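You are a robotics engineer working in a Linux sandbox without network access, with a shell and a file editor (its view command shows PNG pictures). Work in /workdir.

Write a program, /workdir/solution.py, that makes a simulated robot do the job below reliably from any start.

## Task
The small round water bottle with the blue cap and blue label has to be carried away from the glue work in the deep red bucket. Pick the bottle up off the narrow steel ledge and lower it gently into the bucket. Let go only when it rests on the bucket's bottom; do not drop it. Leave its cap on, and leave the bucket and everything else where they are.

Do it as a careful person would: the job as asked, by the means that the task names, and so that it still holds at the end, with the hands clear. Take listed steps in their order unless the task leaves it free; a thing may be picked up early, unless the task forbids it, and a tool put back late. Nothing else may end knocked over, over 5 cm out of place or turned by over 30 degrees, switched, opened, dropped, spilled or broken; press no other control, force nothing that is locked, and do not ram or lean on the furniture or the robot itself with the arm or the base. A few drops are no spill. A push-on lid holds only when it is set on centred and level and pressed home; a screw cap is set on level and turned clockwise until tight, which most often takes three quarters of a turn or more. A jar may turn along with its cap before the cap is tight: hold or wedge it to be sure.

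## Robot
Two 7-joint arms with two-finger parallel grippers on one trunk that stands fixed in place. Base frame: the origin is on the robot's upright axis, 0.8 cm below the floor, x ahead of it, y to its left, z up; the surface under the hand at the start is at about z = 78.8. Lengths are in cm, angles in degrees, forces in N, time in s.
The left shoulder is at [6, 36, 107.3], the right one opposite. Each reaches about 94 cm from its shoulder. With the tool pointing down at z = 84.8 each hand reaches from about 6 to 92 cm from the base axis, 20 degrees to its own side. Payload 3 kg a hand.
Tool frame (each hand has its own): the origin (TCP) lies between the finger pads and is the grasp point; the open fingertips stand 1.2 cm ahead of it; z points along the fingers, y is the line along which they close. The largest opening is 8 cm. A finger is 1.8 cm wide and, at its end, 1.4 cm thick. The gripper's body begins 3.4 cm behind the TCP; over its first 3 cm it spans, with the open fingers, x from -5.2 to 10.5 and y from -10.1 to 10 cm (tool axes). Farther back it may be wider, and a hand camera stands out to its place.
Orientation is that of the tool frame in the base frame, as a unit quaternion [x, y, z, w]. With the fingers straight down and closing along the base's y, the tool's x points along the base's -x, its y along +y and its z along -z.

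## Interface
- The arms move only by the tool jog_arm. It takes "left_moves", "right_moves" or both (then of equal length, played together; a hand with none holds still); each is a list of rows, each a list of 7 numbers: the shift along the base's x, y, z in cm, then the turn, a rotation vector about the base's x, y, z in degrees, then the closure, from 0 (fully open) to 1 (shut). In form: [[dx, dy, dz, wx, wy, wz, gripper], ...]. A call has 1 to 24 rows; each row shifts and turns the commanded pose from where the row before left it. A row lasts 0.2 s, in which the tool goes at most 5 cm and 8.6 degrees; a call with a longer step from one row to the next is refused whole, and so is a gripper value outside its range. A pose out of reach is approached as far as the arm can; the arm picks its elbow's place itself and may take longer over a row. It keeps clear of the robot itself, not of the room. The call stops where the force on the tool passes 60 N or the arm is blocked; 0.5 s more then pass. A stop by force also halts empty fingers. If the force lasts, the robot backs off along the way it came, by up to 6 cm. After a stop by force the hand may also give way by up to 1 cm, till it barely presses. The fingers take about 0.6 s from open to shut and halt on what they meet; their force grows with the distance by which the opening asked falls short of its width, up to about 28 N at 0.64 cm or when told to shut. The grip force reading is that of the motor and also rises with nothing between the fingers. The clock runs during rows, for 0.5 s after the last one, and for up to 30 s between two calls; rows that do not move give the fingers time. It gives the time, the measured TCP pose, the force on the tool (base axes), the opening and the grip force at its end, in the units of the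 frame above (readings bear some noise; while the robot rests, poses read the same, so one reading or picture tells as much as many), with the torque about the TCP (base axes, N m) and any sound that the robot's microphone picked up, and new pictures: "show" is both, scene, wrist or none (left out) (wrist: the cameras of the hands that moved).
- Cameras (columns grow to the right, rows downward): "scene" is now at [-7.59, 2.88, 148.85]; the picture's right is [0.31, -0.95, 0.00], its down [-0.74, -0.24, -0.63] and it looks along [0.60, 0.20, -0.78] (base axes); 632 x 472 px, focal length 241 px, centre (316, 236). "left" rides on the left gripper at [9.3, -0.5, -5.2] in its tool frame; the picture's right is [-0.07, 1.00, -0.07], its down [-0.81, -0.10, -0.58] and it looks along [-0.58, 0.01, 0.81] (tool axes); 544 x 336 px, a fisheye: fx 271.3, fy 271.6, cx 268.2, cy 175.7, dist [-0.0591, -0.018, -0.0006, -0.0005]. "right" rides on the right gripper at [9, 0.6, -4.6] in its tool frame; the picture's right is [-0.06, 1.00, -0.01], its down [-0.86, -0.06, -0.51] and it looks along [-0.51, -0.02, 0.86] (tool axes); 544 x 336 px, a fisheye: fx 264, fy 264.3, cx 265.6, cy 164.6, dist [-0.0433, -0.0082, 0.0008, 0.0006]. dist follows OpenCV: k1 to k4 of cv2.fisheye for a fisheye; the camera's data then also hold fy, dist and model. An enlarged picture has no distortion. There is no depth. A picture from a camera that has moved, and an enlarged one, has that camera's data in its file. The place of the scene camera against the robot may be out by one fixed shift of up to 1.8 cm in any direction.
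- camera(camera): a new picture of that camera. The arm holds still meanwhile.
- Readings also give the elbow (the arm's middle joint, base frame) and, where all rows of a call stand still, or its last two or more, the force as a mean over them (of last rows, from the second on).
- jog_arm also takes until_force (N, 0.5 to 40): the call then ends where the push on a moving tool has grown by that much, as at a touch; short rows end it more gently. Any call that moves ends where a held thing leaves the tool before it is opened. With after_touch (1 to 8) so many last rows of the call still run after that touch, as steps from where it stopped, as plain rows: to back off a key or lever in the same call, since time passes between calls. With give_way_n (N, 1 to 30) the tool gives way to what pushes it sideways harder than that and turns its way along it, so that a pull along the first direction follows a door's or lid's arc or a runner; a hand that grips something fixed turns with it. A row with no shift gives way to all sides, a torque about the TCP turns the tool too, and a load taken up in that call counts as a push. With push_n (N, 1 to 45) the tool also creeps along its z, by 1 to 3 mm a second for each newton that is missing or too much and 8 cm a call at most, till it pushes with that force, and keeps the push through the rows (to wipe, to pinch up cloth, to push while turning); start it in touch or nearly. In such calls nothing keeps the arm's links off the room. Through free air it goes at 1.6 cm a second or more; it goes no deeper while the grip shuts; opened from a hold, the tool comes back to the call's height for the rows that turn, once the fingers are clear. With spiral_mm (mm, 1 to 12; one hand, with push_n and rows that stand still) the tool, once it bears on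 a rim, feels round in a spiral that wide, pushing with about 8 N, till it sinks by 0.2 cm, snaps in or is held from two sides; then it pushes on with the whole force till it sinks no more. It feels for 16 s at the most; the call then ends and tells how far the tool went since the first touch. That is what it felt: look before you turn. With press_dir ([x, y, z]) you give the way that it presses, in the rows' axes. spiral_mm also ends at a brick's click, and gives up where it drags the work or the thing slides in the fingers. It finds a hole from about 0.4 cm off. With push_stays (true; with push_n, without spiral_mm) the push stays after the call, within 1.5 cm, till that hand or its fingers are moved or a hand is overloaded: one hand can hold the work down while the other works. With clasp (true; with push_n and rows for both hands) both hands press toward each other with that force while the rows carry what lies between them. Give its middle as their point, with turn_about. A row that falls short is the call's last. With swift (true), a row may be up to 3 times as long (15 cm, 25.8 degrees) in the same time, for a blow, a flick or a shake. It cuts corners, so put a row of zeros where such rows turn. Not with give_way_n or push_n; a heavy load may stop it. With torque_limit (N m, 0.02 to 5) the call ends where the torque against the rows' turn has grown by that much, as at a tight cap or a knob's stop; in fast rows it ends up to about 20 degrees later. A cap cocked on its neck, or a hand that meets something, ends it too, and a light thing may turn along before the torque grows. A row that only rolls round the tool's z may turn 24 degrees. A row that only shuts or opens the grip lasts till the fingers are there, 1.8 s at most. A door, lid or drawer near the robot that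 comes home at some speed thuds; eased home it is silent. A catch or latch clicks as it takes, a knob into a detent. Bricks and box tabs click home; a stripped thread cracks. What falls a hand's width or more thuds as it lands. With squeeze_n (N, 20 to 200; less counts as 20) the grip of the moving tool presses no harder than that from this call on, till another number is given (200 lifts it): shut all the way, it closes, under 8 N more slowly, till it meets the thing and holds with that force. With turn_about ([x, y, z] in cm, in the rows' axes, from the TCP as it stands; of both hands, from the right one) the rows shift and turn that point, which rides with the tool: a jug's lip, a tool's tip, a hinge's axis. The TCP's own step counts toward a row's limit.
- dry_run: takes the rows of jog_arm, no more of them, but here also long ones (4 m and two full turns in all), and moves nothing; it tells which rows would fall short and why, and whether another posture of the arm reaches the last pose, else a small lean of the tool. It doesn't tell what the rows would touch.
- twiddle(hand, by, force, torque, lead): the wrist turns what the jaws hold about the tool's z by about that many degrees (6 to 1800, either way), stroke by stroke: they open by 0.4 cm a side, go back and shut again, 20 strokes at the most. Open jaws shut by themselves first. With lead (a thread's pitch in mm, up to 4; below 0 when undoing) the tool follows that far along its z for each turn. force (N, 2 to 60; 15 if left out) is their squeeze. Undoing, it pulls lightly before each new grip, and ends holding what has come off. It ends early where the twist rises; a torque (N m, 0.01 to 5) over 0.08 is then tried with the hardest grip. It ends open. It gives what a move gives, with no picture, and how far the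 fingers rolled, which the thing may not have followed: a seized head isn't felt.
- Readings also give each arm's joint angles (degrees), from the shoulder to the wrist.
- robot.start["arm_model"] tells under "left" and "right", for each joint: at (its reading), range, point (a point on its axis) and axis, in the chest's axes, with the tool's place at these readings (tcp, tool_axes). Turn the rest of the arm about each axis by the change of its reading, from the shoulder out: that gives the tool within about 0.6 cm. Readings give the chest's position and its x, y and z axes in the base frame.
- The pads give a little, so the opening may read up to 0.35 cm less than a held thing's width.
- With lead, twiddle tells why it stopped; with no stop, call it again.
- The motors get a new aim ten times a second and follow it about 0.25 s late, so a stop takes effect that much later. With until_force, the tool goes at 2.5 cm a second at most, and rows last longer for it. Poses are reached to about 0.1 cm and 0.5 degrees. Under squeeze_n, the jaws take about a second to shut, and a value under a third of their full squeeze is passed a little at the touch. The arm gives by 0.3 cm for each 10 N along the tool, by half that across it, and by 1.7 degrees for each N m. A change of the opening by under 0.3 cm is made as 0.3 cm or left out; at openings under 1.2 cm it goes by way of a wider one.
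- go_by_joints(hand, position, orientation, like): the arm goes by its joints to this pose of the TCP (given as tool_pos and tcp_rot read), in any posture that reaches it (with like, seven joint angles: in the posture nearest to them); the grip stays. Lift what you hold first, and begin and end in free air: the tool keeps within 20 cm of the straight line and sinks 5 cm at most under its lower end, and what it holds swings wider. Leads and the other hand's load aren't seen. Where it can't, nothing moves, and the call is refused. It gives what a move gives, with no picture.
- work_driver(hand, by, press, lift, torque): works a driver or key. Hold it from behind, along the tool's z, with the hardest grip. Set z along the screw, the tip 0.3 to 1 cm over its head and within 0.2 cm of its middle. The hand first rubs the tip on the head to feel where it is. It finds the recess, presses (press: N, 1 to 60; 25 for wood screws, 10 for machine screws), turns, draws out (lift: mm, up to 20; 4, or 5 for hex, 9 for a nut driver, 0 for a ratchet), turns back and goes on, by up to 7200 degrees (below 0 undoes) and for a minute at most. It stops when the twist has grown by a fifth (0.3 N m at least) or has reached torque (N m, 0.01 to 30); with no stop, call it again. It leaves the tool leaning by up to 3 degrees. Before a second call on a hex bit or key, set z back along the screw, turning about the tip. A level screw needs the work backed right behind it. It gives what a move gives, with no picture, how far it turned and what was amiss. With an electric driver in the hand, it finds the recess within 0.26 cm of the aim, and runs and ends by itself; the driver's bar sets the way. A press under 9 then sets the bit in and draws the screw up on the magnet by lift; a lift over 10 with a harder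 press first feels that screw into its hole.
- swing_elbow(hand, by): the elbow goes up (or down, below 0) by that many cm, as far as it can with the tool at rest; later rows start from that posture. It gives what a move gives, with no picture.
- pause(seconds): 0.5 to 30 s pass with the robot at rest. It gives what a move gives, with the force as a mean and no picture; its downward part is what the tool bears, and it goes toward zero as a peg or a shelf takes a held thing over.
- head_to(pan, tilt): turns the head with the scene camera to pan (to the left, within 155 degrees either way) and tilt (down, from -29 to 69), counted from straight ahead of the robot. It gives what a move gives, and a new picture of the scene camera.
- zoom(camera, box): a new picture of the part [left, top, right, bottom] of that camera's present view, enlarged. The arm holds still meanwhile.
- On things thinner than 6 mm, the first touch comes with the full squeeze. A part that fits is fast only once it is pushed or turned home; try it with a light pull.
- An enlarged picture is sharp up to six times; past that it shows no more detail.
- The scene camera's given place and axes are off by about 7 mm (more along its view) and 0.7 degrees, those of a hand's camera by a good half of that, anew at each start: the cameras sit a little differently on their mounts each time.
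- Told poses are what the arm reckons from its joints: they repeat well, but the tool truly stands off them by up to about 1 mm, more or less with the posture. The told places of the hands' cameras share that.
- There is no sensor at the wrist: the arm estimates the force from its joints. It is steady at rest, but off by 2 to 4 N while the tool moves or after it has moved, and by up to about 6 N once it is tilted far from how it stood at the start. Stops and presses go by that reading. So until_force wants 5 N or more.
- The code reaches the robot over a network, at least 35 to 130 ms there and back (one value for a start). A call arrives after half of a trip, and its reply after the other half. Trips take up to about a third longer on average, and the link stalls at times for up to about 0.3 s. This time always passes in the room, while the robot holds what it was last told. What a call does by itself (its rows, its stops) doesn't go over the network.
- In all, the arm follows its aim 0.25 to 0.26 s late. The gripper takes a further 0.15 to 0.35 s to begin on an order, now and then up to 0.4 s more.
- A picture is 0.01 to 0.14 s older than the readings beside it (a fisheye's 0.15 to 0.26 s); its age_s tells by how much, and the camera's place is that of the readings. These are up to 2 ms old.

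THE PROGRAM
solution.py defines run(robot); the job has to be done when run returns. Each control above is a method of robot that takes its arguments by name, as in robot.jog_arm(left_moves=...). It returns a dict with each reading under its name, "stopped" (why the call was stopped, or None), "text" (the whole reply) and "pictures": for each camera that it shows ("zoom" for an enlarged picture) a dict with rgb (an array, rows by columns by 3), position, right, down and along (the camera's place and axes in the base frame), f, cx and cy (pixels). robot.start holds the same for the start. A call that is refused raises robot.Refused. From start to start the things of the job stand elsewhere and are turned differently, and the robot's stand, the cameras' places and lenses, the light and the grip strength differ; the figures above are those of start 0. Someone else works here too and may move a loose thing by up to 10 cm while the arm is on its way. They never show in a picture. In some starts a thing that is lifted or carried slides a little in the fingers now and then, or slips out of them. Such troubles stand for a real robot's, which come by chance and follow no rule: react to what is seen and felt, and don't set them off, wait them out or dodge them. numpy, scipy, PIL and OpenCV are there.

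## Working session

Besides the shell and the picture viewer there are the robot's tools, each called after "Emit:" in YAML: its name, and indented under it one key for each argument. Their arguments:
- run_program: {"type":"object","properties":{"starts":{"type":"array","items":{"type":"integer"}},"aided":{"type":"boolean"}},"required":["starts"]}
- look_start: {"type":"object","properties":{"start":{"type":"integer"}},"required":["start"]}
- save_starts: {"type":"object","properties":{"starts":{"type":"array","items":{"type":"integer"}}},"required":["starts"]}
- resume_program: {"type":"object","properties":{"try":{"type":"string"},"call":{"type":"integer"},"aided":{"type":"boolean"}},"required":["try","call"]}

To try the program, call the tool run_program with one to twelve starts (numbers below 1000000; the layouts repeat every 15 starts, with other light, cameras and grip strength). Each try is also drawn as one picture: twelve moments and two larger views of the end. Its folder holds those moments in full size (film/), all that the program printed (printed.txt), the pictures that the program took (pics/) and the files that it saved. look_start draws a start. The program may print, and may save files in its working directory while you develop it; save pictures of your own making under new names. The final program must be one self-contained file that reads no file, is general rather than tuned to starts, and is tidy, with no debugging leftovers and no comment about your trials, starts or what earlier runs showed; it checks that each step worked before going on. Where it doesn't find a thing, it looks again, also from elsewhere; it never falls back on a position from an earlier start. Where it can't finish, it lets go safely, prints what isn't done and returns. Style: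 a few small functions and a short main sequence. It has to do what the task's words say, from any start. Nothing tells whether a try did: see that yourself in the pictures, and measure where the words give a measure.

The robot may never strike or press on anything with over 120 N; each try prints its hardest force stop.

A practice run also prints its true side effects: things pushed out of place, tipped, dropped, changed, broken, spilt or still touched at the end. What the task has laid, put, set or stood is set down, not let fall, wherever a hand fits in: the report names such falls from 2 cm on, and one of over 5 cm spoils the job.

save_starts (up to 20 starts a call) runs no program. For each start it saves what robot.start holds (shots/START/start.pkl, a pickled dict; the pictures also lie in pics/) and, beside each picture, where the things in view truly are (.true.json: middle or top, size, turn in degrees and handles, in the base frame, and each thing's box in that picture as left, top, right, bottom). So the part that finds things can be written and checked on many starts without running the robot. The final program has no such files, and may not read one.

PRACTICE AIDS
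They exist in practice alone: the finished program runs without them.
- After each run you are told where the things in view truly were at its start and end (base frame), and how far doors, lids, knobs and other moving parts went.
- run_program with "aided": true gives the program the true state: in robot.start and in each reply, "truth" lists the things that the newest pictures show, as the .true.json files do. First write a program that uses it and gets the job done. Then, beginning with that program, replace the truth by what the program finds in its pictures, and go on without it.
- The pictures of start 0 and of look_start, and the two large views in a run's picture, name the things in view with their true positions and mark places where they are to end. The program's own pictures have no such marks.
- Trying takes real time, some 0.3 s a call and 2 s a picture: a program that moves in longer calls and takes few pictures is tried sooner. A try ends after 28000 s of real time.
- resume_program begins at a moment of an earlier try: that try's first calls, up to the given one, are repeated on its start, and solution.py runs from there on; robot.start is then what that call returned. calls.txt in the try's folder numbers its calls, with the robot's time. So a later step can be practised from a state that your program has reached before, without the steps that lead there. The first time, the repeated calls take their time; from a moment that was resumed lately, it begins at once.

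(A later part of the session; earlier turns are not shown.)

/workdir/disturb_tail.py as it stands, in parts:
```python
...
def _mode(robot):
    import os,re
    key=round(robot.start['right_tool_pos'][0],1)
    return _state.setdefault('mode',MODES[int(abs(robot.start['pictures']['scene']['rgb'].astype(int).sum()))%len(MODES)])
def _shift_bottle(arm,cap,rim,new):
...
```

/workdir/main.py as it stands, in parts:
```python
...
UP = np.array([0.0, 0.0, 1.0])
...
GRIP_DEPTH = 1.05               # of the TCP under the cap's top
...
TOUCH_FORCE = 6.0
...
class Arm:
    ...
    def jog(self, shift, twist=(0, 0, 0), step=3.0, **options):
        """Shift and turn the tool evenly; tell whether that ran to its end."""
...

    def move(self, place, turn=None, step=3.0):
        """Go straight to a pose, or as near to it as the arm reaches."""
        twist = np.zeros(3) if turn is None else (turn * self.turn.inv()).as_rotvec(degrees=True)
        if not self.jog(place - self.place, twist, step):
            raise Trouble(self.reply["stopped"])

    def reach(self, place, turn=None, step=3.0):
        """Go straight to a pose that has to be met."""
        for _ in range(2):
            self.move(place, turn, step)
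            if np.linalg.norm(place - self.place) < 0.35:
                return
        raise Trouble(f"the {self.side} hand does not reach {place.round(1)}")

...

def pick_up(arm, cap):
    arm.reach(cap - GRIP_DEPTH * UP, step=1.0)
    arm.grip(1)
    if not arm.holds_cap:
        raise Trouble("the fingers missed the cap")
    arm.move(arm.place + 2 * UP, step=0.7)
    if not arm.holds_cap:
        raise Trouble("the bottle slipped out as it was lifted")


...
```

```bash
cd /workdir && sed -i "s/MODES\[int(abs(robot.start\['pictures'\]\['scene'\]\['rgb'\].astype(int).sum()))%len(MODES)\]/MODES[min(MODES,key=lambda x:abs(x-[t for t in robot.start['truth'] if t['name']=='red bucket'][0]['centre'][1]))]/" disturb_tail.py && cat main.py debug_tail.py disturb_tail.py > solution.py; echo "MODES={12.4:('fail',),14.0:('late',6),10.9:('slip',),18.4:('bucket',[5,-8,0]),9.4:('bucket',[-3,9.5,0]),11.4:('fail',)}" >> solution.py; python -c "import solution"
```

```text
(no output)
```

Emit:
run_program:
  starts: [3002,4003,11010,9008,1000,5004]
  aided: true

```text
start 3002: the program ran to its end; ended at 125 s after 97 calls; force stops 0; side effects: none; picture: runs/010_start3002/film.png
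truly, at the start (base frame, cm): small water bottle middle [65.5, -7.1, 84.4], turned 132.0 degrees; red bucket middle [54.0, 12.4, 90.3], turned 94.0 degrees; screw cap middle [65.5, -7.1, 91.4], turned 132.0 degrees; red bucket handle middle [67.2, 13.3, 100.8], turned to 93.0 degrees (shut 93.0, open -93.0)
truly, at the end (base frame, cm): small water bottle middle [53.7, 12.6, 84.8], turned 132.0 degrees; red bucket middle [54.0, 12.4, 90.3], turned 94.0 degrees; small white box middle [65.8, -66.2, 115.7], turned 85.0 degrees
truly, parts that move: red bucket handle turns from 93 (shut) to -93 (open) degrees: 93 at the start, 93 to 93 on the way, 93 at the end; ninth entry curtain strip turns from 0 (shut) to 60 (open) degrees: -0 at the start, -0 to -0 on the way, -0 at the end; eighth entry curtain strip turns from 0 (shut) to 60 (open) degrees: -0 at the start, -0 to -0 on the way, -0 at the end
mode ('fail',)
Setback: staged.
Done: the bottle stands in the bucket.

start 4003: the program ran to its end; ended at 129 s after 102 calls; force stops 0; side effects: none; picture: runs/010_start4003/film.png
truly, at the start (base frame, cm): small water bottle middle [50.9, -7.0, 86.1], turned -43.0 degrees; red bucket middle [51.1, 14.0, 91.9], turned 87.0 degrees; red bucket handle middle [64.4, 13.2, 102.5], turned to 93.0 degrees (shut 93.0, open -93.0); screw cap middle [50.9, -7.0, 93.0], turned -43.0 degrees
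truly, at the end (base frame, cm): small water bottle middle [51.2, 14.7, 86.5], turned -42.0 degrees; red bucket middle [51.1, 14.0, 91.9], turned 87.0 degrees; small white box middle [53.2, -65.7, 117.4], turned 79.0 degrees; bottle of cleaner middle [67.6, -66.1, 126.6], turned 147.0 degrees; brush in the cup middle [44.7, -33.0, 87.0], turned 46.0 degrees
truly, parts that move: red bucket handle turns from 93 (shut) to -93 (open) degrees: 93 at the start, 93 to 93 on the way, 93 at the end; ninth entry curtain strip turns from 0 (shut) to 60 (open) degrees: -0 at the start, -0 to -0 on the way, -0 at the end; eighth entry curtain strip turns from 0 (shut) to 60 (open) degrees: -0 at the start, -0 to -0 on the way, -0 at the end
mode ('late', 6)
staged: bottle to [ 50.8 -13.   93.6] d 26.8
Setback: the fingers missed the cap.
Done: the bottle stands in the bucket.

start 11010: the program ran to its end; ended at 114 s after 95 calls; force stops 0; side effects: none; picture: runs/010_start11010/film.png
truly, at the start (base frame, cm): small water bottle middle [46.2, -17.9, 86.2], turned -91.0 degrees; red bucket middle [51.5, 10.9, 92.0], turned -87.0 degrees; red bucket handle middle [38.3, 10.3, 102.6], turned to 93.0 degrees (shut 93.0, open -93.0); screw cap middle [46.2, -17.9, 93.1], turned -91.0 degrees
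truly, at the end (base frame, cm): small water bottle middle [51.8, 11.4, 86.6], turned -91.0 degrees; red bucket middle [51.5, 10.9, 92.0], turned -87.0 degrees; small white box middle [64.4, -64.5, 117.4], turned 106.0 degrees; red bucket handle middle [38.3, 10.3, 102.6], turned to 93.0 degrees (shut 93.0, open -93.0)
truly, parts that move: red bucket handle turns from 93 (shut) to -93 (open) degrees: 93 at the start, 93 to 93 on the way, 93 at the end; ninth entry curtain strip turns from 0 (shut) to 60 (open) degrees: -0 at the start, -0 to -0 on the way, -0 at the end
mode ('slip',)
Setback: the bottle slipped out.
Done: the bottle stands in the bucket.

start 9008: the program ran to its end; ended at 67 s after 52 calls; force stops 0; side effects: none; picture: runs/010_start9008/film.png
truly, at the start (base frame, cm): small water bottle middle [45.0, -2.3, 86.2], turned 18.0 degrees; red bucket middle [49.4, 18.4, 92.1], turned 95.0 degrees; red bucket handle middle [62.6, 19.5, 102.7], turned to 93.0 degrees (shut 93.0, open -93.0); screw cap middle [45.0, -2.3, 93.2], turned 18.0 degrees; brush in the cup middle [57.6, -31.5, 87.1], turned 22.0 degrees
truly, at the end (base frame, cm): small water bottle middle [49.3, 19.0, 86.6], turned 18.0 degrees; red bucket middle [49.4, 18.4, 92.1], turned 95.0 degrees; small white box middle [62.2, -60.2, 120.7], turned 85.0 degrees; bottle of cleaner middle [77.2, -58.5, 126.7], turned 155.0 degrees
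truly, parts that move: red bucket handle turns from 93 (shut) to -93 (open) degrees: 93 at the start, 93 to 93 on the way, 93 at the end
mode ('bucket', [5, -8, 0])
Done: the bottle stands in the bucket.

start 1000: the program ran to its end; ended at 66 s after 52 calls; force stops 0; side effects: none; picture: runs/010_start1000/film.png
truly, at the start (base frame, cm): small water bottle middle [47.6, -13.1, 85.2], turned -3.0 degrees; red bucket middle [51.8, 9.4, 91.1], turned 87.0 degrees; red bucket handle middle [65.0, 8.6, 101.7], turned to 93.0 degrees (shut 93.0, open -93.0); screw cap middle [47.6, -13.1, 92.2], turned -3.0 degrees
truly, at the end (base frame, cm): small water bottle middle [51.9, 9.8, 85.6], turned -3.0 degrees; red bucket middle [51.8, 9.4, 91.1], turned 87.0 degrees; small white box middle [53.3, -70.5, 116.6], turned 91.0 degrees; bottle of cleaner middle [67.9, -70.7, 125.7], turned 147.0 degrees
truly, parts that move: red bucket handle turns from 93 (shut) to -93 (open) degrees: 93 at the start, 93 to 93 on the way, 93 at the end; ninth entry curtain strip turns from 0 (shut) to 60 (open) degrees: -0 at the start, -0 to -0 on the way, -0 at the end
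mode ('bucket', [-3, 9.5, 0])
Done: the bottle stands in the bucket.

start 5004: the program ran to its end; ended at 128 s after 97 calls; force stops 0; side effects: none; picture: runs/010_start5004/film.png
truly, at the start (base frame, cm): small water bottle middle [46.6, -7.9, 86.0], turned -132.0 degrees; red bucket middle [53.2, 11.4, 91.9], turned 87.0 degrees; red bucket handle middle [66.4, 10.8, 102.4], turned to 93.0 degrees (shut 93.0, open -93.0); screw cap middle [46.6, -7.9, 93.0], turned -132.0 degrees
truly, at the end (base frame, cm): small water bottle middle [53.3, 11.9, 86.4], turned -133.0 degrees; red bucket middle [53.2, 11.4, 91.9], turned 87.0 degrees; small white box middle [54.6, -68.0, 117.2], turned 87.0 degrees; bottle of cleaner middle [70.2, -68.5, 126.5], turned 147.0 degrees
truly, parts that move: red bucket handle turns from 93 (shut) to -93 (open) degrees: 93 at the start, 93 to 93 on the way, 93 at the end
mode ('fail',)
Setback: staged.
Done: the bottle stands in the bucket.
```

```bash
cd /workdir && python - <<'E'
s=open('main.py').read()
def rep(a,b):
    global s
    assert s.count(a)==1,(s.count(a),a)
    s=s.replace(a,b)
rep('def move(self, place, turn=None, step=3.0):','def move(self, place, turn=None, **options):')
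rep('if not self.jog(place - self.place, twist, step):','if not self.jog(place - self.place, twist, **options):')
rep('def reach(self, place, turn=None, step=3.0):','def reach(self, place, turn=None, **options):')
rep('self.move(place, turn, step)','self.move(place, turn, **options)')
rep('''def pick_up(arm, cap):
    arm.reach(cap - GRIP_DEPTH * UP, step=1.0)
''','''def pick_up(arm, cap):
    """Grip the cap and ease the bottle off the ledge."""
    arm.reach(cap - GRIP_DEPTH * UP, step=0.5, until_force=2 * TOUCH_FORCE)
''')
open('main.py','w').write(s)
E
cp main.py solution.py; python -m pyflakes solution.py 2>&1 | head; awk 'length>120' solution.py; sed -n '/- the arm/,$p' solution.py
```

```text
python3.13: No module named pyflakes
# ---------------------------------------------------------------- the arm

def apart(a, b):
    """Level distance between two places."""
    return np.linalg.norm((a - b) * FLAT)


def heading(start, goal):
    """Level unit vector from start toward goal."""
    return (goal - start) * FLAT / apart(goal, start)


def facing(direction, lean=0.0):
    """Fingers down and the hand camera looking along direction; the wrist leans that way by lean."""
    yaw = np.degrees(np.arctan2(direction[1], direction[0]))
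    return Rotation.from_euler("ZY", [yaw, 180 + lean], degrees=True)


def behind(place, turn, height):
    """Where the TCP comes to at that height when it backs off from a pose along the tool's axis."""
    axis = turn.apply(UP)
    return place + axis * (height - place[2]) / axis[2]


class Arm:
    """One arm with its gripper and hand camera."""

    def __init__(self, robot, side):
        self.robot, self.side = robot, side
        self.inward = np.array([0.0, 1.0 if side == "right" else -1.0, 0.0])
        self.reply = robot.start
        self.closure = 0.0
        self.mount = np.zeros(6)

    @property
    def place(self):
        return np.array(self.reply[f"{self.side}_tool_pos"])

    @property
    def turn(self):
        return Rotation.from_quat(self.reply[f"{self.side}_tcp_rot"])

    @property
    def holds_cap(self):
        return self.closure == 1 and abs(self.reply[f"{self.side}_finger_gap"] - 2 * CAP.top_radius) < 0.8

    def jog(self, shift, twist=(0, 0, 0), step=3.0, **options):
        """Shift and turn the tool evenly; tell whether that ran to its end."""
        count = int(max(np.linalg.norm(shift) / step, np.linalg.norm(twist) / 8)) + 1
        row = [*(np.r_[shift, twist] / count).tolist(), self.closure]
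        for done in range(0, count, 24):
            self.reply = self.robot.jog_arm(**{f"{self.side}_moves": [row] * min(24, count - done)}, **options)
            if self.reply["stopped"]:
                return False
        return True

    def move(self, place, turn=None, **options):
        """Go straight to a pose, or as near to it as the arm reaches."""
        twist = np.zeros(3) if turn is None else (turn * self.turn.inv()).as_rotvec(degrees=True)
        if not self.jog(place - self.place, twist, **options):
            raise Trouble(self.reply["stopped"])

    def reach(self, place, turn=None, **options):
        """Go straight to a pose that has to be met."""
        for _ in range(2):
            self.move(place, turn, **options)
            if np.linalg.norm(place - self.place) < 0.35:
                return
        raise Trouble(f"the {self.side} hand does not reach {place.round(1)}")

    def rise(self, height):
        if self.place[2] < height - 0.5:
            self.move(behind(self.place, self.turn, height), step=2.5)

    def grip(self, closure):
        self.closure = closure
        self.jog(np.zeros(3))

    def look(self):
        return remounted(self.robot.camera(camera=self.side)["pictures"][self.side], self.mount)

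    def enlarge(self, pic, point):
        """An enlarged picture of the surroundings of a point that the present picture shows."""
        size = np.array(pic["rgb"].shape[1::-1])
        half = np.clip(4.5 * pic["f"] / np.linalg.norm(point - pic["position"]), 45, size.min() / 2)
        middle = np.clip(project(pic, point), half, size - half)
        box = np.r_[middle - half, middle + half].astype(int).tolist()
        return remounted(self.robot.zoom(camera=self.side, box=box)["pictures"]["zoom"], self.mount)


# ---------------------------------------------------------------- finding the bucket and the bottle

def see_bucket(pic, middle, spans):
    """The bucket's place within a box, or None."""
    for guess in search(pic, BUCKET, middle, spans, 2.0):
        rim, share = fit(pic, BUCKET, guess)
        if share > 0.3 and np.linalg.norm(rim - guess) < 6:
            return rim
    return None


def see_cap(arm, middle, span, height_known=False):
    """The enlarged picture and the place of the standing bottle's cap near middle, or None."""
    pic = arm.look()
    for guess in (*search(pic, CAP, middle, (span, span, 0), 0.4), middle):
        enlarged = arm.enlarge(pic, guess)
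        cap, share = fit(enlarged, CAP, guess, height_known)
        if share > 0.68 and abs(cap[2] - guess[2]) < 5:
            return enlarged, cap
    return None


def follow_cap(arm, cap, height_known=False):
    """Like see_cap, for a bottle that was just seen at cap and may have been moved since."""
    sighting = see_cap(arm, cap, 13, height_known)
    if sighting is None:
        raise Trouble("the bottle is no longer in sight")
    return sighting


def find_bucket(robot):
    """The bucket's rough place, from the head camera."""
    chest = np.array(robot.start["chest position"])
    for pan, tilt in ((0, 46), (20, 40), (-20, 40), (0, 60)):
        pic = robot.head_to(pan=pan, tilt=tilt)["pictures"]["scene"]
        rim = see_bucket(pic, chest + [55, 0, 0], (35, 50, 12))
        if rim is not None:
            return rim
    raise Trouble("the red bucket is not in sight")


def find_bottle(arms, rim):
    """Look down on the ledge at each side of the bucket; give the arm that sees the cap, and its place."""
    for arm in arms:
        for ahead, aside, direction in ((3, 28, arm.inward), (-4, 23, (1, 0)), (0, 12, arm.inward)):
            arm.move(rim + [ahead, 0, CARRY] - aside * arm.inward, facing(direction))
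            middle = rim - aside * arm.inward - (BUCKET.height - BOTTLE_HEIGHT) * UP
            sighting = see_cap(arm, middle, 28)
            if sighting is not None:
                return arm, sighting[1]
        park(arm)
    raise Trouble("no standing bottle is in sight")


def calibrate(arm, cap, rim):
    """Sight the cap from several poses, which tells the camera's mounting error; give the cap's place."""
    toward = heading(cap, rim)
    across = np.cross(toward, UP) * arm.inward[1]
    arm.mount = np.zeros(6)
    sightings = []
    for direction, lean, back, height in ((across, 0, 0, HOVER), (toward, 0, 0, HOVER), (toward, 20, 0, HOVER),
                                          (toward, -20, 0, HOVER), (toward, 0, 9, 15)):
        turn = facing(direction, lean)
        arm.move(cap + turn.apply([back, 0, -height]), turn)
        sighting = see_cap(arm, cap, 13)
        if sighting is not None:
            sightings.append(sighting)
            cap = sightings[0][1]
    if len(sightings) < 4:
        raise Trouble("the bottle was sighted from too few poses")
    cap, mount, miss = triangulate(sightings)
    if miss > 0.35:
        raise Trouble("the sightings of the bottle disagree")
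    arm.mount = mount
    return cap


def view_bucket(arm, rim):
    """The bucket's exact place, seen from over its rim."""
    arm.rise(rim[2] + CARRY)
    for back in (7, 14, 0):
        arm.move(rim + arm.turn.apply([back, 0, 0]) * FLAT + CARRY * UP)
        seen = see_bucket(arm.look(), rim, (14, 14, 4))
        if seen is not None:
            return seen
    raise Trouble("the hand camera does not see the bucket")


# ---------------------------------------------------------------- the job

def park(arm):
    """Take the hand up and to its own side, clear of the work and of the head camera's view."""
    rest = np.array(arm.robot.start["chest position"]) + [35, 0, 22] - 44 * arm.inward
    arm.rise(rest[2] - 8)
    arm.move(rest, facing((1, 0)), step=4.0)


def grip_turn(cap, rim):
    """The hand's flat side faces the bucket, and the wrist leans away from a rim that is too near."""
    lack = max(0.0, BUCKET.top_radius + WRIST_ROOM - apart(cap, rim))
    lean = np.degrees(np.arctan2(lack, rim[2] - cap[2] + GRIP_DEPTH))
    return facing(heading(cap, rim), -min(lean, 15))


def approach(arm, cap, rim):
    """Bring the open fingers to just over the cap, following the bottle if it is moved."""
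    for _ in range(ATTEMPTS):
        arm.rise(cap[2] + HOVER)
        turn = grip_turn(cap, rim)
        for height, leeway in ((HOVER, 1.0), (3.5, 0.7)):
            arm.reach(behind(cap - GRIP_DEPTH * UP, turn, cap[2] + height), turn)
            before, cap = cap, follow_cap(arm, cap, height_known=True)[1]
            if apart(cap, before) > leeway:
                break
        else:
            return cap
    raise Trouble("the bottle does not stay in its place")


def pick_up(arm, cap):
    """Grip the cap and ease the bottle off the ledge."""
    arm.reach(cap - GRIP_DEPTH * UP, step=0.5, until_force=2 * TOUCH_FORCE)
    arm.grip(1)
    if not arm.holds_cap:
        raise Trouble("the fingers missed the cap")
    arm.move(arm.place + 2 * UP, step=0.7)
    if not arm.holds_cap:
        raise Trouble("the bottle slipped out as it was lifted")


def centre_over(arm, rim):
    """Carry the bottle over the bucket until the whole hand is centred on it; give the bucket's place."""
    for _ in range(ATTEMPTS):
        before, rim = rim, view_bucket(arm, rim)
        if apart(rim, before) < 1.5:
            arm.move(rim + CARRY * UP)
            arm.reach(rim - arm.turn.apply(HAND_MIDDLE) * FLAT + 12 * UP)
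            seen = see_bucket(arm.look(), rim, (4, 4, 0))
            if seen is not None and apart(seen, rim) < 1:
                return rim
    raise Trouble("the hand could not be centred over the bucket")


def set_down(arm, height):
    """Lower the bottle until it bears, with the TCP at about that height, and only then let go."""
    arm.reach(arm.place * FLAT + (height + 3) * UP, step=1.5)
    touched_at = np.inf
    while arm.holds_cap and arm.place[2] > height - 1:
        if not arm.jog((height - 1.5 - arm.place[2]) * UP, step=0.2, until_force=TOUCH_FORCE):
            # The force reading is noisy: a touch counts once a second one confirms it.
            if arm.holds_cap and touched_at - arm.place[2] < 0.15:
                arm.grip(0)
                return
            touched_at = arm.place[2]
    raise Trouble("the bottle met no support" if arm.holds_cap else "the bottle slipped out")


def withdraw(arm, rim):
    """Lift the open hand out of the bucket and check that the bottle stands in it."""
    cap = arm.place + GRIP_DEPTH * UP
    arm.move(arm.place + 4 * UP, step=1.0)
    arm.rise(rim[2] + 12)
    if apart(follow_cap(arm, cap)[1], rim) > BUCKET.foot_radius:
        raise Trouble("the bottle is not in the bucket")


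def put_back(arm, cap, rim):
    """Return the held bottle to where it stood."""
    if apart(arm.place, cap) > 1:
        arm.rise(rim[2] + CARRY)
        arm.move(behind(cap, arm.turn, rim[2] + CARRY))
        arm.move(cap + 2 * UP, step=1.5)
    set_down(arm, cap[2] - GRIP_DEPTH)


def stow_bottle(robot, arms):
    for arm in arms:
        park(arm)
    rim = find_bucket(robot)
    arm, cap = find_bottle(arms, rim)
    if apart(cap, rim) < BUCKET.foot_radius:
        return
    cap = calibrate(arm, cap, rim)
    rim = view_bucket(arm, rim)
    cap = approach(arm, cap, rim)
    try:
        pick_up(arm, cap)
        rim = centre_over(arm, rim)
        set_down(arm, cap[2] - GRIP_DEPTH)
    finally:
        if arm.holds_cap:
            put_back(arm, cap, rim)
        elif arm.closure:
            arm.grip(0)
    withdraw(arm, rim)


def run(robot):
    arms = [Arm(robot, "right"), Arm(robot, "left")]
    outcome = "Not done: the bottle has not been seen standing in the bucket."
    for _ in range(ATTEMPTS):
        try:
            stow_bottle(robot, arms)
            outcome = "Done: the bottle stands in the bucket."
            break
        except (Trouble, robot.Refused) as trouble:
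            print(f"Setback: {trouble}.")
    for arm in arms:
        with suppress(Trouble, robot.Refused):
            park(arm)
    print(outcome)
```

Emit:
run_program:
  starts: [20012,31513,42014,53010,64006,75002,86013,97009,108005,219006,330007,441008]

```text
start 20012: the program ran to its end; ended at 61 s after 50 calls; force stops 0; side effects: none; picture: runs/011_start20012/film.png
truly, at the start (base frame, cm): small water bottle middle [65.5, -7.0, 84.4], turned 132.0 degrees; red bucket middle [54.0, 12.4, 90.3], turned 94.0 degrees; red bucket handle middle [67.2, 13.3, 100.8], turned to 93.0 degrees (shut 93.0, open -93.0); screw cap middle [65.5, -7.0, 91.4], turned 132.0 degrees
truly, at the end (base frame, cm): small water bottle middle [53.6, 12.9, 84.8], turned 132.0 degrees; red bucket middle [54.0, 12.4, 90.3], turned 94.0 degrees; small white box middle [65.9, -66.2, 115.7], turned 85.0 degrees
truly, parts that move: red bucket handle turns from 93 (shut) to -93 (open) degrees: 93 at the start, 93 to 93 on the way, 93 at the end; ninth entry curtain strip turns from 0 (shut) to 60 (open) degrees: -0 at the start, -0 to -0 on the way, -0 at the end; eighth entry curtain strip turns from 0 (shut) to 60 (open) degrees: -0 at the start, -0 to -0 on the way, -0 at the end
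Done: the bottle stands in the bucket.

start 31513: the program ran to its end; ended at 64 s after 50 calls; force stops 0; side effects: none; picture: runs/011_start31513/film.png
truly, at the start (base frame, cm): small water bottle middle [50.9, -7.0, 86.1], turned -43.0 degrees; red bucket middle [51.1, 14.0, 91.9], turned 87.0 degrees; screw cap middle [50.9, -7.0, 93.0], turned -43.0 degrees; red bucket handle middle [64.4, 13.2, 102.5], turned to 93.0 degrees (shut 93.0, open -93.0)
truly, at the end (base frame, cm): small water bottle middle [51.1, 14.2, 86.5], turned -42.0 degrees; red bucket middle [51.1, 14.0, 91.9], turned 87.0 degrees; small white box middle [53.2, -65.7, 117.4], turned 79.0 degrees; bottle of cleaner middle [67.6, -66.1, 126.6], turned 147.0 degrees; screw cap middle [67.6, -66.1, 137.0], turned 147.0 degrees; brush in the cup middle [44.7, -33.0, 87.0], turned 46.0 degrees
truly, parts that move: red bucket handle turns from 93 (shut) to -93 (open) degrees: 93 at the start, 93 to 93 on the way, 93 at the end; ninth entry curtain strip turns from 0 (shut) to 60 (open) degrees: -0 at the start, -0 to -0 on the way, -0 at the end
Done: the bottle stands in the bucket.

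start 42014: the program ran to its end; ended at 66 s after 50 calls; force stops 0; side effects: none; picture: runs/011_start42014/film.png
truly, at the start (base frame, cm): small water bottle middle [42.0, -3.3, 84.4], turned 62.0 degrees; red bucket middle [45.9, 19.1, 90.3], turned 94.0 degrees; screw cap middle [42.0, -3.3, 91.4], turned 62.0 degrees; red bucket handle middle [59.2, 20.0, 100.8], turned to 93.0 degrees (shut 93.0, open -93.0)
truly, at the end (base frame, cm): small water bottle middle [46.0, 19.7, 84.8], turned 62.0 degrees; red bucket middle [45.9, 19.1, 90.3], turned 94.0 degrees; small white box middle [57.0, -60.3, 115.8], turned 94.0 degrees; bottle of cleaner middle [72.2, -58.3, 124.9], turned 154.0 degrees; screw cap middle [72.2, -58.3, 135.4], turned 154.0 degrees; red bucket handle middle [59.2, 20.0, 100.8], turned to 93.0 degrees (shut 93.0, open -93.0)
truly, parts that move: red bucket handle turns from 93 (shut) to -93 (open) degrees: 93 at the start, 93 to 93 on the way, 93 at the end
Done: the bottle stands in the bucket.

start 53010: the program ran to its end; ended at 74 s after 50 calls; force stops 0; side effects: none; picture: runs/011_start53010/film.png
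truly, at the start (base frame, cm): small water bottle middle [46.2, -17.9, 86.2], turned -91.0 degrees; red bucket middle [51.5, 10.9, 92.0], turned -87.0 degrees; screw cap middle [46.2, -17.9, 93.1], turned -91.0 degrees; red bucket handle middle [38.3, 10.3, 102.6], turned to 93.0 degrees (shut 93.0, open -93.0)
truly, at the end (base frame, cm): small water bottle middle [51.8, 11.4, 86.6], turned -91.0 degrees; red bucket middle [51.5, 10.9, 92.0], turned -87.0 degrees; small white box middle [64.4, -64.5, 117.4], turned 106.0 degrees; red bucket handle middle [38.3, 10.3, 102.6], turned to 93.0 degrees (shut 93.0, open -93.0)
truly, parts that move: red bucket handle turns from 93 (shut) to -93 (open) degrees: 93 at the start, 93 to 93 on the way, 93 at the end; ninth entry curtain strip turns from 0 (shut) to 60 (open) degrees: -0 at the start, -0 to -0 on the way, -0 at the end
Done: the bottle stands in the bucket.

start 64006: the program ran to its end; ended at 65 s after 50 calls; force stops 0; side effects: none; picture: runs/011_start64006/film.png
truly, at the start (base frame, cm): small water bottle middle [43.1, -12.1, 85.9], turned -165.0 degrees; red bucket middle [48.1, 11.3, 91.7], turned 92.0 degrees; red bucket handle middle [61.4, 11.7, 102.3], turned to 93.0 degrees (shut 93.0, open -93.0); screw cap middle [43.1, -12.1, 92.8], turned -165.0 degrees
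truly, at the end (base frame, cm): small water bottle middle [48.1, 11.9, 86.3], turned -165.0 degrees; red bucket middle [48.1, 11.3, 91.7], turned 92.0 degrees; small white box middle [57.2, -68.1, 117.1], turned 79.0 degrees; bottle of cleaner middle [71.9, -66.9, 126.4], turned 152.0 degrees
truly, parts that move: red bucket handle turns from 93 (shut) to -93 (open) degrees: 93 at the start, 93 to 93 on the way, 93 at the end
Done: the bottle stands in the bucket.

start 75002: the program ran to its end; ended at 67 s after 50 calls; force stops 0; side effects: none; picture: runs/011_start75002/film.png
truly, at the start (base frame, cm): small water bottle middle [65.5, -7.0, 84.4], turned 132.0 degrees; red bucket middle [54.0, 12.4, 90.3], turned 94.0 degrees; red bucket handle middle [67.2, 13.3, 100.8], turned to 93.0 degrees (shut 93.0, open -93.0); screw cap middle [65.5, -7.0, 91.4], turned 132.0 degrees
truly, at the end (base frame, cm): small water bottle middle [53.6, 13.0, 84.8], turned 132.0 degrees; red bucket middle [54.0, 12.4, 90.3], turned 94.0 degrees; small white box middle [65.9, -66.2, 115.7], turned 85.0 degrees
truly, parts that move: red bucket handle turns from 93 (shut) to -93 (open) degrees: 93 at the start, 93 to 93 on the way, 93 at the end; ninth entry curtain strip turns from 0 (shut) to 60 (open) degrees: -0 at the start, -0 to -0 on the way, -0 at the end; eighth entry curtain strip turns from 0 (shut) to 60 (open) degrees: -0 at the start, -0 to -0 on the way, -0 at the end
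Done: the bottle stands in the bucket.

start 86013: the program ran to its end; ended at 64 s after 50 calls; force stops 0; side effects: none; picture: runs/011_start86013/film.png
truly, at the start (base frame, cm): small water bottle middle [63.8, -5.0, 85.4], turned -159.0 degrees; red bucket middle [54.7, 15.9, 91.2], turned 91.0 degrees; red bucket handle middle [68.0, 16.1, 101.8], turned to 93.0 degrees (shut 93.0, open -93.0); screw cap middle [63.8, -5.0, 92.3], turned -159.0 degrees
truly, at the end (base frame, cm): small water bottle middle [54.2, 16.7, 85.8], turned -160.0 degrees; red bucket middle [54.7, 15.9, 91.2], turned 91.0 degrees; small white box middle [62.0, -63.3, 116.7], turned 93.0 degrees
truly, parts that move: red bucket handle turns from 93 (shut) to -93 (open) degrees: 93 at the start, 93 to 93 on the way, 93 at the end; ninth entry curtain strip turns from 0 (shut) to 60 (open) degrees: -0 at the start, -0 to -0 on the way, -0 at the end; eighth entry curtain strip turns from 0 (shut) to 60 (open) degrees: -0 at the start, -0 to -0 on the way, -0 at the end
Done: the bottle stands in the bucket.

start 97009: the program ran to its end; ended at 63 s after 50 calls; force stops 0; side effects: none; picture: runs/011_start97009/film.png
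truly, at the start (base frame, cm): small water bottle middle [48.2, -13.3, 85.7], turned 0.0 degrees; red bucket middle [55.6, 6.7, 91.5], turned 86.0 degrees; red bucket handle middle [68.8, 5.7, 102.1], turned to 93.0 degrees (shut 93.0, open -93.0); screw cap middle [48.2, -13.3, 92.6], turned 0.0 degrees
truly, at the end (base frame, cm): small water bottle middle [55.7, 7.1, 86.1], turned -1.0 degrees; red bucket middle [55.6, 6.7, 91.5], turned 86.0 degrees; small white box middle [55.5, -73.0, 116.9], turned 80.0 degrees
truly, parts that move: red bucket handle turns from 93 (shut) to -93 (open) degrees: 93 at the start, 93 to 93 on the way, 93 at the end
Done: the bottle stands in the bucket.

start 108005: the program ran to its end; ended at 64 s after 50 calls; force stops 0; side effects: none; picture: runs/011_start108005/film.png
truly, at the start (base frame, cm): small water bottle middle [47.7, -17.9, 86.1], turned 89.0 degrees; red bucket middle [52.3, 4.6, 91.9], turned 84.0 degrees; red bucket handle middle [65.5, 3.2, 102.5], turned to 93.0 degrees (shut 93.0, open -93.0); screw cap middle [47.7, -17.9, 93.0], turned 89.0 degrees
truly, at the end (base frame, cm): small water bottle middle [52.4, 5.0, 86.5], turned 89.0 degrees; red bucket middle [52.3, 4.6, 91.9], turned 84.0 degrees; small white box middle [50.5, -75.6, 117.4], turned 104.0 degrees; bottle of cleaner middle [64.9, -76.1, 126.6], turned 144.0 degrees
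truly, parts that move: red bucket handle turns from 93 (shut) to -93 (open) degrees: 93 at the start, 93 to 93 on the way, 93 at the end; ninth entry curtain strip turns from 0 (shut) to 60 (open) degrees: -0 at the start, -0 to -0 on the way, -0 at the end
Done: the bottle stands in the bucket.

start 219006: the program ran to its end; ended at 63 s after 50 calls; force stops 0; side effects: none; picture: runs/011_start219006/film.png
truly, at the start (base frame, cm): small water bottle middle [54.6, -12.3, 86.3], turned 100.0 degrees; red bucket middle [52.8, 12.2, 92.1], turned 94.0 degrees; red bucket handle middle [66.0, 13.3, 102.7], turned to 93.0 degrees (shut 93.0, open -93.0); screw cap middle [54.6, -12.3, 93.2], turned 100.0 degrees
truly, at the end (base frame, cm): small water bottle middle [52.7, 12.7, 86.7], turned 99.0 degrees; red bucket middle [52.8, 12.2, 92.1], turned 94.0 degrees; small white box middle [65.0, -66.1, 117.5], turned 94.0 degrees
truly, parts that move: red bucket handle turns from 93 (shut) to -93 (open) degrees: 93 at the start, 93 to 93 on the way, 93 at the end; ninth entry curtain strip turns from 0 (shut) to 60 (open) degrees: -0 at the start, -0 to -0 on the way, -0 at the end
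Done: the bottle stands in the bucket.

start 330007: the program ran to its end; ended at 62 s after 50 calls; force stops 0; side effects: none; picture: runs/011_start330007/film.png
truly, at the start (base frame, cm): small water bottle middle [49.8, -8.0, 85.8], turned 22.0 degrees; red bucket middle [48.0, 13.8, 91.7], turned 91.0 degrees; red bucket handle middle [61.3, 13.9, 102.2], turned to 93.0 degrees (shut 93.0, open -93.0); screw cap middle [49.8, -8.0, 92.8], turned 22.0 degrees
truly, at the end (base frame, cm): small water bottle middle [48.0, 14.2, 86.2], turned 22.0 degrees; red bucket middle [48.0, 13.8, 91.7], turned 91.0 degrees; small white box middle [55.1, -66.3, 117.1], turned 95.0 degrees; bottle of cleaner middle [69.8, -65.0, 126.3], turned 151.0 degrees; screw cap middle [69.8, -65.0, 136.8], turned 151.0 degrees; brush in the cup middle [47.0, -40.4, 86.7], turned -60.0 degrees
truly, parts that move: red bucket handle turns from 93 (shut) to -93 (open) degrees: 93 at the start, 93 to 93 on the way, 93 at the end; ninth entry curtain strip turns from 0 (shut) to 60 (open) degrees: -0 at the start, -0 to -0 on the way, -0 at the end
Done: the bottle stands in the bucket.

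start 441008: the program ran to its end; ended at 67 s after 50 calls; force stops 0; side effects: none; picture: runs/011_start441008/film.png
truly, at the start (base frame, cm): small water bottle middle [45.0, -2.3, 86.2], turned 18.0 degrees; red bucket middle [49.4, 18.4, 92.1], turned 95.0 degrees; red bucket handle middle [62.6, 19.5, 102.7], turned to 93.0 degrees (shut 93.0, open -93.0); screw cap middle [45.0, -2.3, 93.2], turned 18.0 degrees
truly, at the end (base frame, cm): small water bottle middle [49.6, 18.7, 86.6], turned 18.0 degrees; red bucket middle [49.4, 18.4, 92.1], turned 95.0 degrees; small white box middle [62.2, -60.2, 120.7], turned 85.0 degrees; bottle of cleaner middle [77.2, -58.5, 126.7], turned 155.0 degrees
truly, parts that move: red bucket handle turns from 93 (shut) to -93 (open) degrees: 93 at the start, 93 to 93 on the way, 93 at the end
Done: the bottle stands in the bucket.
```

Emit:
run_program:
  starts: [500014,500020,500021,500022,600002,600003,600004,600010,600011,600012,750002,750003]

```text
start 500014: the program ran to its end; ended at 63 s after 50 calls; force stops 0; side effects: none; picture: runs/012_start500014/film.png
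truly, at the start (base frame, cm): small water bottle middle [48.2, -13.3, 85.7], turned 0.0 degrees; red bucket middle [55.6, 6.7, 91.5], turned 86.0 degrees; red bucket handle middle [68.8, 5.7, 102.1], turned to 93.0 degrees (shut 93.0, open -93.0); screw cap middle [48.2, -13.3, 92.6], turned 0.0 degrees
truly, at the end (base frame, cm): small water bottle middle [55.5, 7.3, 86.1], turned -1.0 degrees; red bucket middle [55.6, 6.7, 91.5], turned 86.0 degrees; small white box middle [55.5, -73.0, 116.9], turned 80.0 degrees
truly, parts that move: red bucket handle turns from 93 (shut) to -93 (open) degrees: 93 at the start, 93 to 93 on the way, 93 at the end
Done: the bottle stands in the bucket.

start 500020: the program ran to its end; ended at 62 s after 50 calls; force stops 0; side effects: none; picture: runs/012_start500020/film.png
truly, at the start (base frame, cm): small water bottle middle [47.6, -13.1, 85.2], turned -3.0 degrees; red bucket middle [51.8, 9.4, 91.1], turned 87.0 degrees; red bucket handle middle [65.0, 8.6, 101.7], turned to 93.0 degrees (shut 93.0, open -93.0); screw cap middle [47.6, -13.1, 92.2], turned -3.0 degrees; brush in the cup middle [52.9, -39.6, 86.1], turned 29.0 degrees; brush in the cup middle [54.3, -42.0, 86.2], turned 28.0 degrees
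truly, at the end (base frame, cm): small water bottle middle [51.6, 9.7, 85.6], turned -3.0 degrees; red bucket middle [51.8, 9.4, 91.1], turned 87.0 degrees; small white box middle [53.3, -70.5, 116.6], turned 91.0 degrees; bottle of cleaner middle [67.9, -70.7, 125.7], turned 147.0 degrees
truly, parts that move: red bucket handle turns from 93 (shut) to -93 (open) degrees: 93 at the start, 93 to 93 on the way, 93 at the end; ninth entry curtain strip turns from 0 (shut) to 60 (open) degrees: -0 at the start, -0 to -0 on the way, -0 at the end
Done: the bottle stands in the bucket.

start 500021: the program ran to its end; ended at 60 s after 50 calls; force stops 0; side effects: none; picture: runs/012_start500021/film.png
truly, at the start (base frame, cm): small water bottle middle [49.2, -21.4, 85.3], turned 74.0 degrees; red bucket middle [57.0, -0.8, 91.1], turned 83.0 degrees; screw cap middle [49.2, -21.4, 92.2], turned 74.0 degrees; red bucket handle middle [70.2, -2.4, 101.7], turned to 93.0 degrees (shut 93.0, open -93.0)
truly, at the end (base frame, cm): small water bottle middle [57.2, -0.5, 85.7], turned 74.0 degrees; red bucket middle [57.0, -0.8, 91.1], turned 83.0 degrees; small white box middle [58.2, -76.0, 116.6], turned 87.0 degrees
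truly, parts that move: red bucket handle turns from 93 (shut) to -93 (open) degrees: 93 at the start, 93 to 93 on the way, 93 at the end
Done: the bottle stands in the bucket.

start 500022: the program ran to its end; ended at 65 s after 50 calls; force stops 0; side effects: none; picture: runs/012_start500022/film.png
truly, at the start (base frame, cm): small water bottle middle [59.4, -13.1, 84.5], turned -152.0 degrees; red bucket middle [54.5, 8.7, 90.3], turned 86.0 degrees; red bucket handle middle [67.7, 7.7, 100.9], turned to 93.0 degrees (shut 93.0, open -93.0); screw cap middle [59.4, -13.1, 91.4], turned -152.0 degrees
truly, at the end (base frame, cm): small water bottle middle [54.4, 9.1, 84.9], turned -152.0 degrees; red bucket middle [54.5, 8.7, 90.3], turned 86.0 degrees; small white box middle [52.4, -69.7, 117.4], turned -178.0 degrees; bottle of cleaner middle [67.2, -70.1, 125.0], turned 144.0 degrees
truly, parts that move: red bucket handle turns from 93 (shut) to -93 (open) degrees: 93 at the start, 93 to 93 on the way, 93 at the end; ninth entry curtain strip turns from 0 (shut) to 60 (open) degrees: -0 at the start, -0 to -0 on the way, -0 at the end; eighth entry curtain strip turns from 0 (shut) to 60 (open) degrees: -0 at the start, -0 to -0 on the way, -0 at the end
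Done: the bottle stands in the bucket.

start 600002: the program ran to its end; ended at 66 s after 50 calls; force stops 0; side effects: none; picture: runs/012_start600002/film.png
truly, at the start (base frame, cm): small water bottle middle [65.5, -7.1, 84.4], turned 132.0 degrees; red bucket middle [54.0, 12.4, 90.3], turned 94.0 degrees; red bucket handle middle [67.2, 13.3, 100.8], turned to 93.0 degrees (shut 93.0, open -93.0); screw cap middle [65.5, -7.1, 91.4], turned 132.0 degrees
truly, at the end (base frame, cm): small water bottle middle [53.6, 12.9, 84.8], turned 132.0 degrees; red bucket middle [54.0, 12.4, 90.3], turned 94.0 degrees; small white box middle [65.8, -66.2, 115.7], turned 85.0 degrees
truly, parts that move: red bucket handle turns from 93 (shut) to -93 (open) degrees: 93 at the start, 93 to 93 on the way, 93 at the end; ninth entry curtain strip turns from 0 (shut) to 60 (open) degrees: -0 at the start, -0 to -0 on the way, -0 at the end; eighth entry curtain strip turns from 0 (shut) to 60 (open) degrees: -0 at the start, -0 to -0 on the way, -0 at the end
Done: the bottle stands in the bucket.

start 600003: the program ran to its end; ended at 66 s after 50 calls; force stops 0; side effects: none; picture: runs/012_start600003/film.png
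truly, at the start (base frame, cm): small water bottle middle [63.8, -5.0, 85.4], turned -159.0 degrees; red bucket middle [54.7, 15.9, 91.2], turned 91.0 degrees; red bucket handle middle [68.0, 16.1, 101.8], turned to 93.0 degrees (shut 93.0, open -93.0); screw cap middle [63.8, -5.0, 92.3], turned -159.0 degrees
truly, at the end (base frame, cm): small water bottle middle [54.6, 16.2, 85.8], turned -159.0 degrees; red bucket middle [54.7, 15.9, 91.2], turned 91.0 degrees; small white box middle [62.0, -63.3, 116.7], turned 93.0 degrees
truly, parts that move: red bucket handle turns from 93 (shut) to -93 (open) degrees: 93 at the start, 93 to 93 on the way, 93 at the end; ninth entry curtain strip turns from 0 (shut) to 60 (open) degrees: -0 at the start, -0 to -0 on the way, -0 at the end; eighth entry curtain strip turns from 0 (shut) to 60 (open) degrees: -0 at the start, -0 to -0 on the way, -0 at the end
Done: the bottle stands in the bucket.

start 600004: the program ran to its end; ended at 64 s after 50 calls; force stops 0; side effects: none; picture: runs/012_start600004/film.png
truly, at the start (base frame, cm): small water bottle middle [48.2, -13.4, 85.7], turned 0.0 degrees; red bucket middle [55.6, 6.7, 91.5], turned 86.0 degrees; red bucket handle middle [68.8, 5.7, 102.1], turned to 93.0 degrees (shut 93.0, open -93.0); screw cap middle [48.2, -13.4, 92.6], turned 0.0 degrees
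truly, at the end (base frame, cm): small water bottle middle [55.7, 7.0, 86.1], turned -1.0 degrees; red bucket middle [55.6, 6.7, 91.5], turned 86.0 degrees; small white box middle [55.4, -73.0, 116.9], turned 80.0 degrees
truly, parts that move: red bucket handle turns from 93 (shut) to -93 (open) degrees: 93 at the start, 93 to 93 on the way, 93 at the end
Done: the bottle stands in the bucket.

start 600010: the program ran to its end; ended at 63 s after 50 calls; force stops 0; side effects: none; picture: runs/012_start600010/film.png
truly, at the start (base frame, cm): small water bottle middle [47.6, -13.1, 85.2], turned -3.0 degrees; red bucket middle [51.8, 9.4, 91.1], turned 87.0 degrees; red bucket handle middle [65.0, 8.6, 101.7], turned to 93.0 degrees (shut 93.0, open -93.0); screw cap middle [47.6, -13.1, 92.2], turned -3.0 degrees
truly, at the end (base frame, cm): small water bottle middle [51.7, 9.7, 85.6], turned -3.0 degrees; red bucket middle [51.8, 9.4, 91.1], turned 87.0 degrees; small white box middle [53.3, -70.5, 116.6], turned 91.0 degrees; bottle of cleaner middle [67.9, -70.7, 125.7], turned 147.0 degrees
truly, parts that move: red bucket handle turns from 93 (shut) to -93 (open) degrees: 93 at the start, 93 to 93 on the way, 93 at the end; ninth entry curtain strip turns from 0 (shut) to 60 (open) degrees: -0 at the start, -0 to -0 on the way, -0 at the end
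Done: the bottle stands in the bucket.

start 600011: the program ran to its end; ended at 62 s after 50 calls; force stops 0; side effects: none; picture: runs/012_start600011/film.png
truly, at the start (base frame, cm): small water bottle middle [49.2, -21.4, 85.3], turned 74.0 degrees; red bucket middle [57.0, -0.8, 91.1], turned 83.0 degrees; red bucket handle middle [70.2, -2.4, 101.7], turned to 93.0 degrees (shut 93.0, open -93.0); screw cap middle [49.2, -21.4, 92.2], turned 74.0 degrees
truly, at the end (base frame, cm): small water bottle middle [57.2, -0.1, 85.7], turned 75.0 degrees; red bucket middle [57.0, -0.8, 91.1], turned 83.0 degrees; small white box middle [58.2, -76.0, 116.6], turned 87.0 degrees
truly, parts that move: red bucket handle turns from 93 (shut) to -93 (open) degrees: 93 at the start, 93 to 93 on the way, 93 at the end; ninth entry curtain strip turns from 0 (shut) to 60 (open) degrees: -0 at the start, -0 to -0 on the way, -0 at the end
Done: the bottle stands in the bucket.

start 600012: the program ran to its end; ended at 63 s after 50 calls; force stops 0; side effects: none; picture: runs/012_start600012/film.png
truly, at the start (base frame, cm): small water bottle middle [59.4, -13.1, 84.5], turned -152.0 degrees; red bucket middle [54.5, 8.7, 90.3], turned 86.0 degrees; red bucket handle middle [67.7, 7.7, 100.9], turned to 93.0 degrees (shut 93.0, open -93.0); screw cap middle [59.4, -13.1, 91.4], turned -152.0 degrees; screw cap middle [67.2, -70.1, 135.4], turned 144.0 degrees; small white box middle [52.4, -69.7, 117.4], turned -178.0 degrees; bottle of cleaner middle [67.2, -70.1, 125.0], turned 144.0 degrees
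truly, at the end (base frame, cm): small water bottle middle [54.4, 9.2, 84.9], turned -152.0 degrees; red bucket middle [54.5, 8.7, 90.3], turned 86.0 degrees; small white box middle [52.4, -69.7, 117.4], turned -178.0 degrees; bottle of cleaner middle [67.2, -70.1, 125.0], turned 144.0 degrees
truly, parts that move: red bucket handle turns from 93 (shut) to -93 (open) degrees: 93 at the start, 93 to 93 on the way, 93 at the end; ninth entry curtain strip turns from 0 (shut) to 60 (open) degrees: -0 at the start, -0 to -0 on the way, -0 at the end; eighth entry curtain strip turns from 0 (shut) to 60 (open) degrees: -0 at the start, -0 to -0 on the way, -0 at the end
Done: the bottle stands in the bucket.

start 750002: the program ran to its end; ended at 67 s after 50 calls; force stops 0; side effects: none; picture: runs/012_start750002/film.png
truly, at the start (base frame, cm): small water bottle middle [65.5, -7.0, 84.4], turned 132.0 degrees; red bucket middle [54.0, 12.4, 90.3], turned 94.0 degrees; red bucket handle middle [67.2, 13.3, 100.8], turned to 93.0 degrees (shut 93.0, open -93.0)
truly, at the end (base frame, cm): small water bottle middle [53.8, 12.8, 84.8], turned 132.0 degrees; red bucket middle [54.0, 12.4, 90.3], turned 94.0 degrees; small white box middle [65.9, -66.2, 115.7], turned 85.0 degrees
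truly, parts that move: red bucket handle turns from 93 (shut) to -93 (open) degrees: 93 at the start, 93 to 93 on the way, 93 at the end; ninth entry curtain strip turns from 0 (shut) to 60 (open) degrees: -0 at the start, -0 to -0 on the way, -0 at the end; eighth entry curtain strip turns from 0 (shut) to 60 (open) degrees: -0 at the start, -0 to -0 on the way, -0 at the end
Done: the bottle stands in the bucket.

start 750003: the program ran to its end; ended at 63 s after 50 calls; force stops 0; side effects: none; picture: runs/012_start750003/film.png
truly, at the start (base frame, cm): small water bottle middle [63.8, -5.0, 85.4], turned -159.0 degrees; red bucket middle [54.7, 15.9, 91.2], turned 91.0 degrees; screw cap middle [63.8, -5.0, 92.3], turned -159.0 degrees; red bucket handle middle [68.0, 16.2, 101.8], turned to 93.0 degrees (shut 93.0, open -93.0)
truly, at the end (base frame, cm): small water bottle middle [54.5, 16.3, 85.8], turned -159.0 degrees; red bucket middle [54.7, 15.9, 91.2], turned 91.0 degrees; small white box middle [62.0, -63.3, 116.7], turned 93.0 degrees
truly, parts that move: red bucket handle turns from 93 (shut) to -93 (open) degrees: 93 at the start, 93 to 93 on the way, 93 at the end; ninth entry curtain strip turns from 0 (shut) to 60 (open) degrees: -0 at the start, -0 to -0 on the way, -0 at the end; eighth entry curtain strip turns from 0 (shut) to 60 (open) degrees: -0 at the start, -0 to -0 on the way, -0 at the end
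Done: the bottle stands in the bucket.
```

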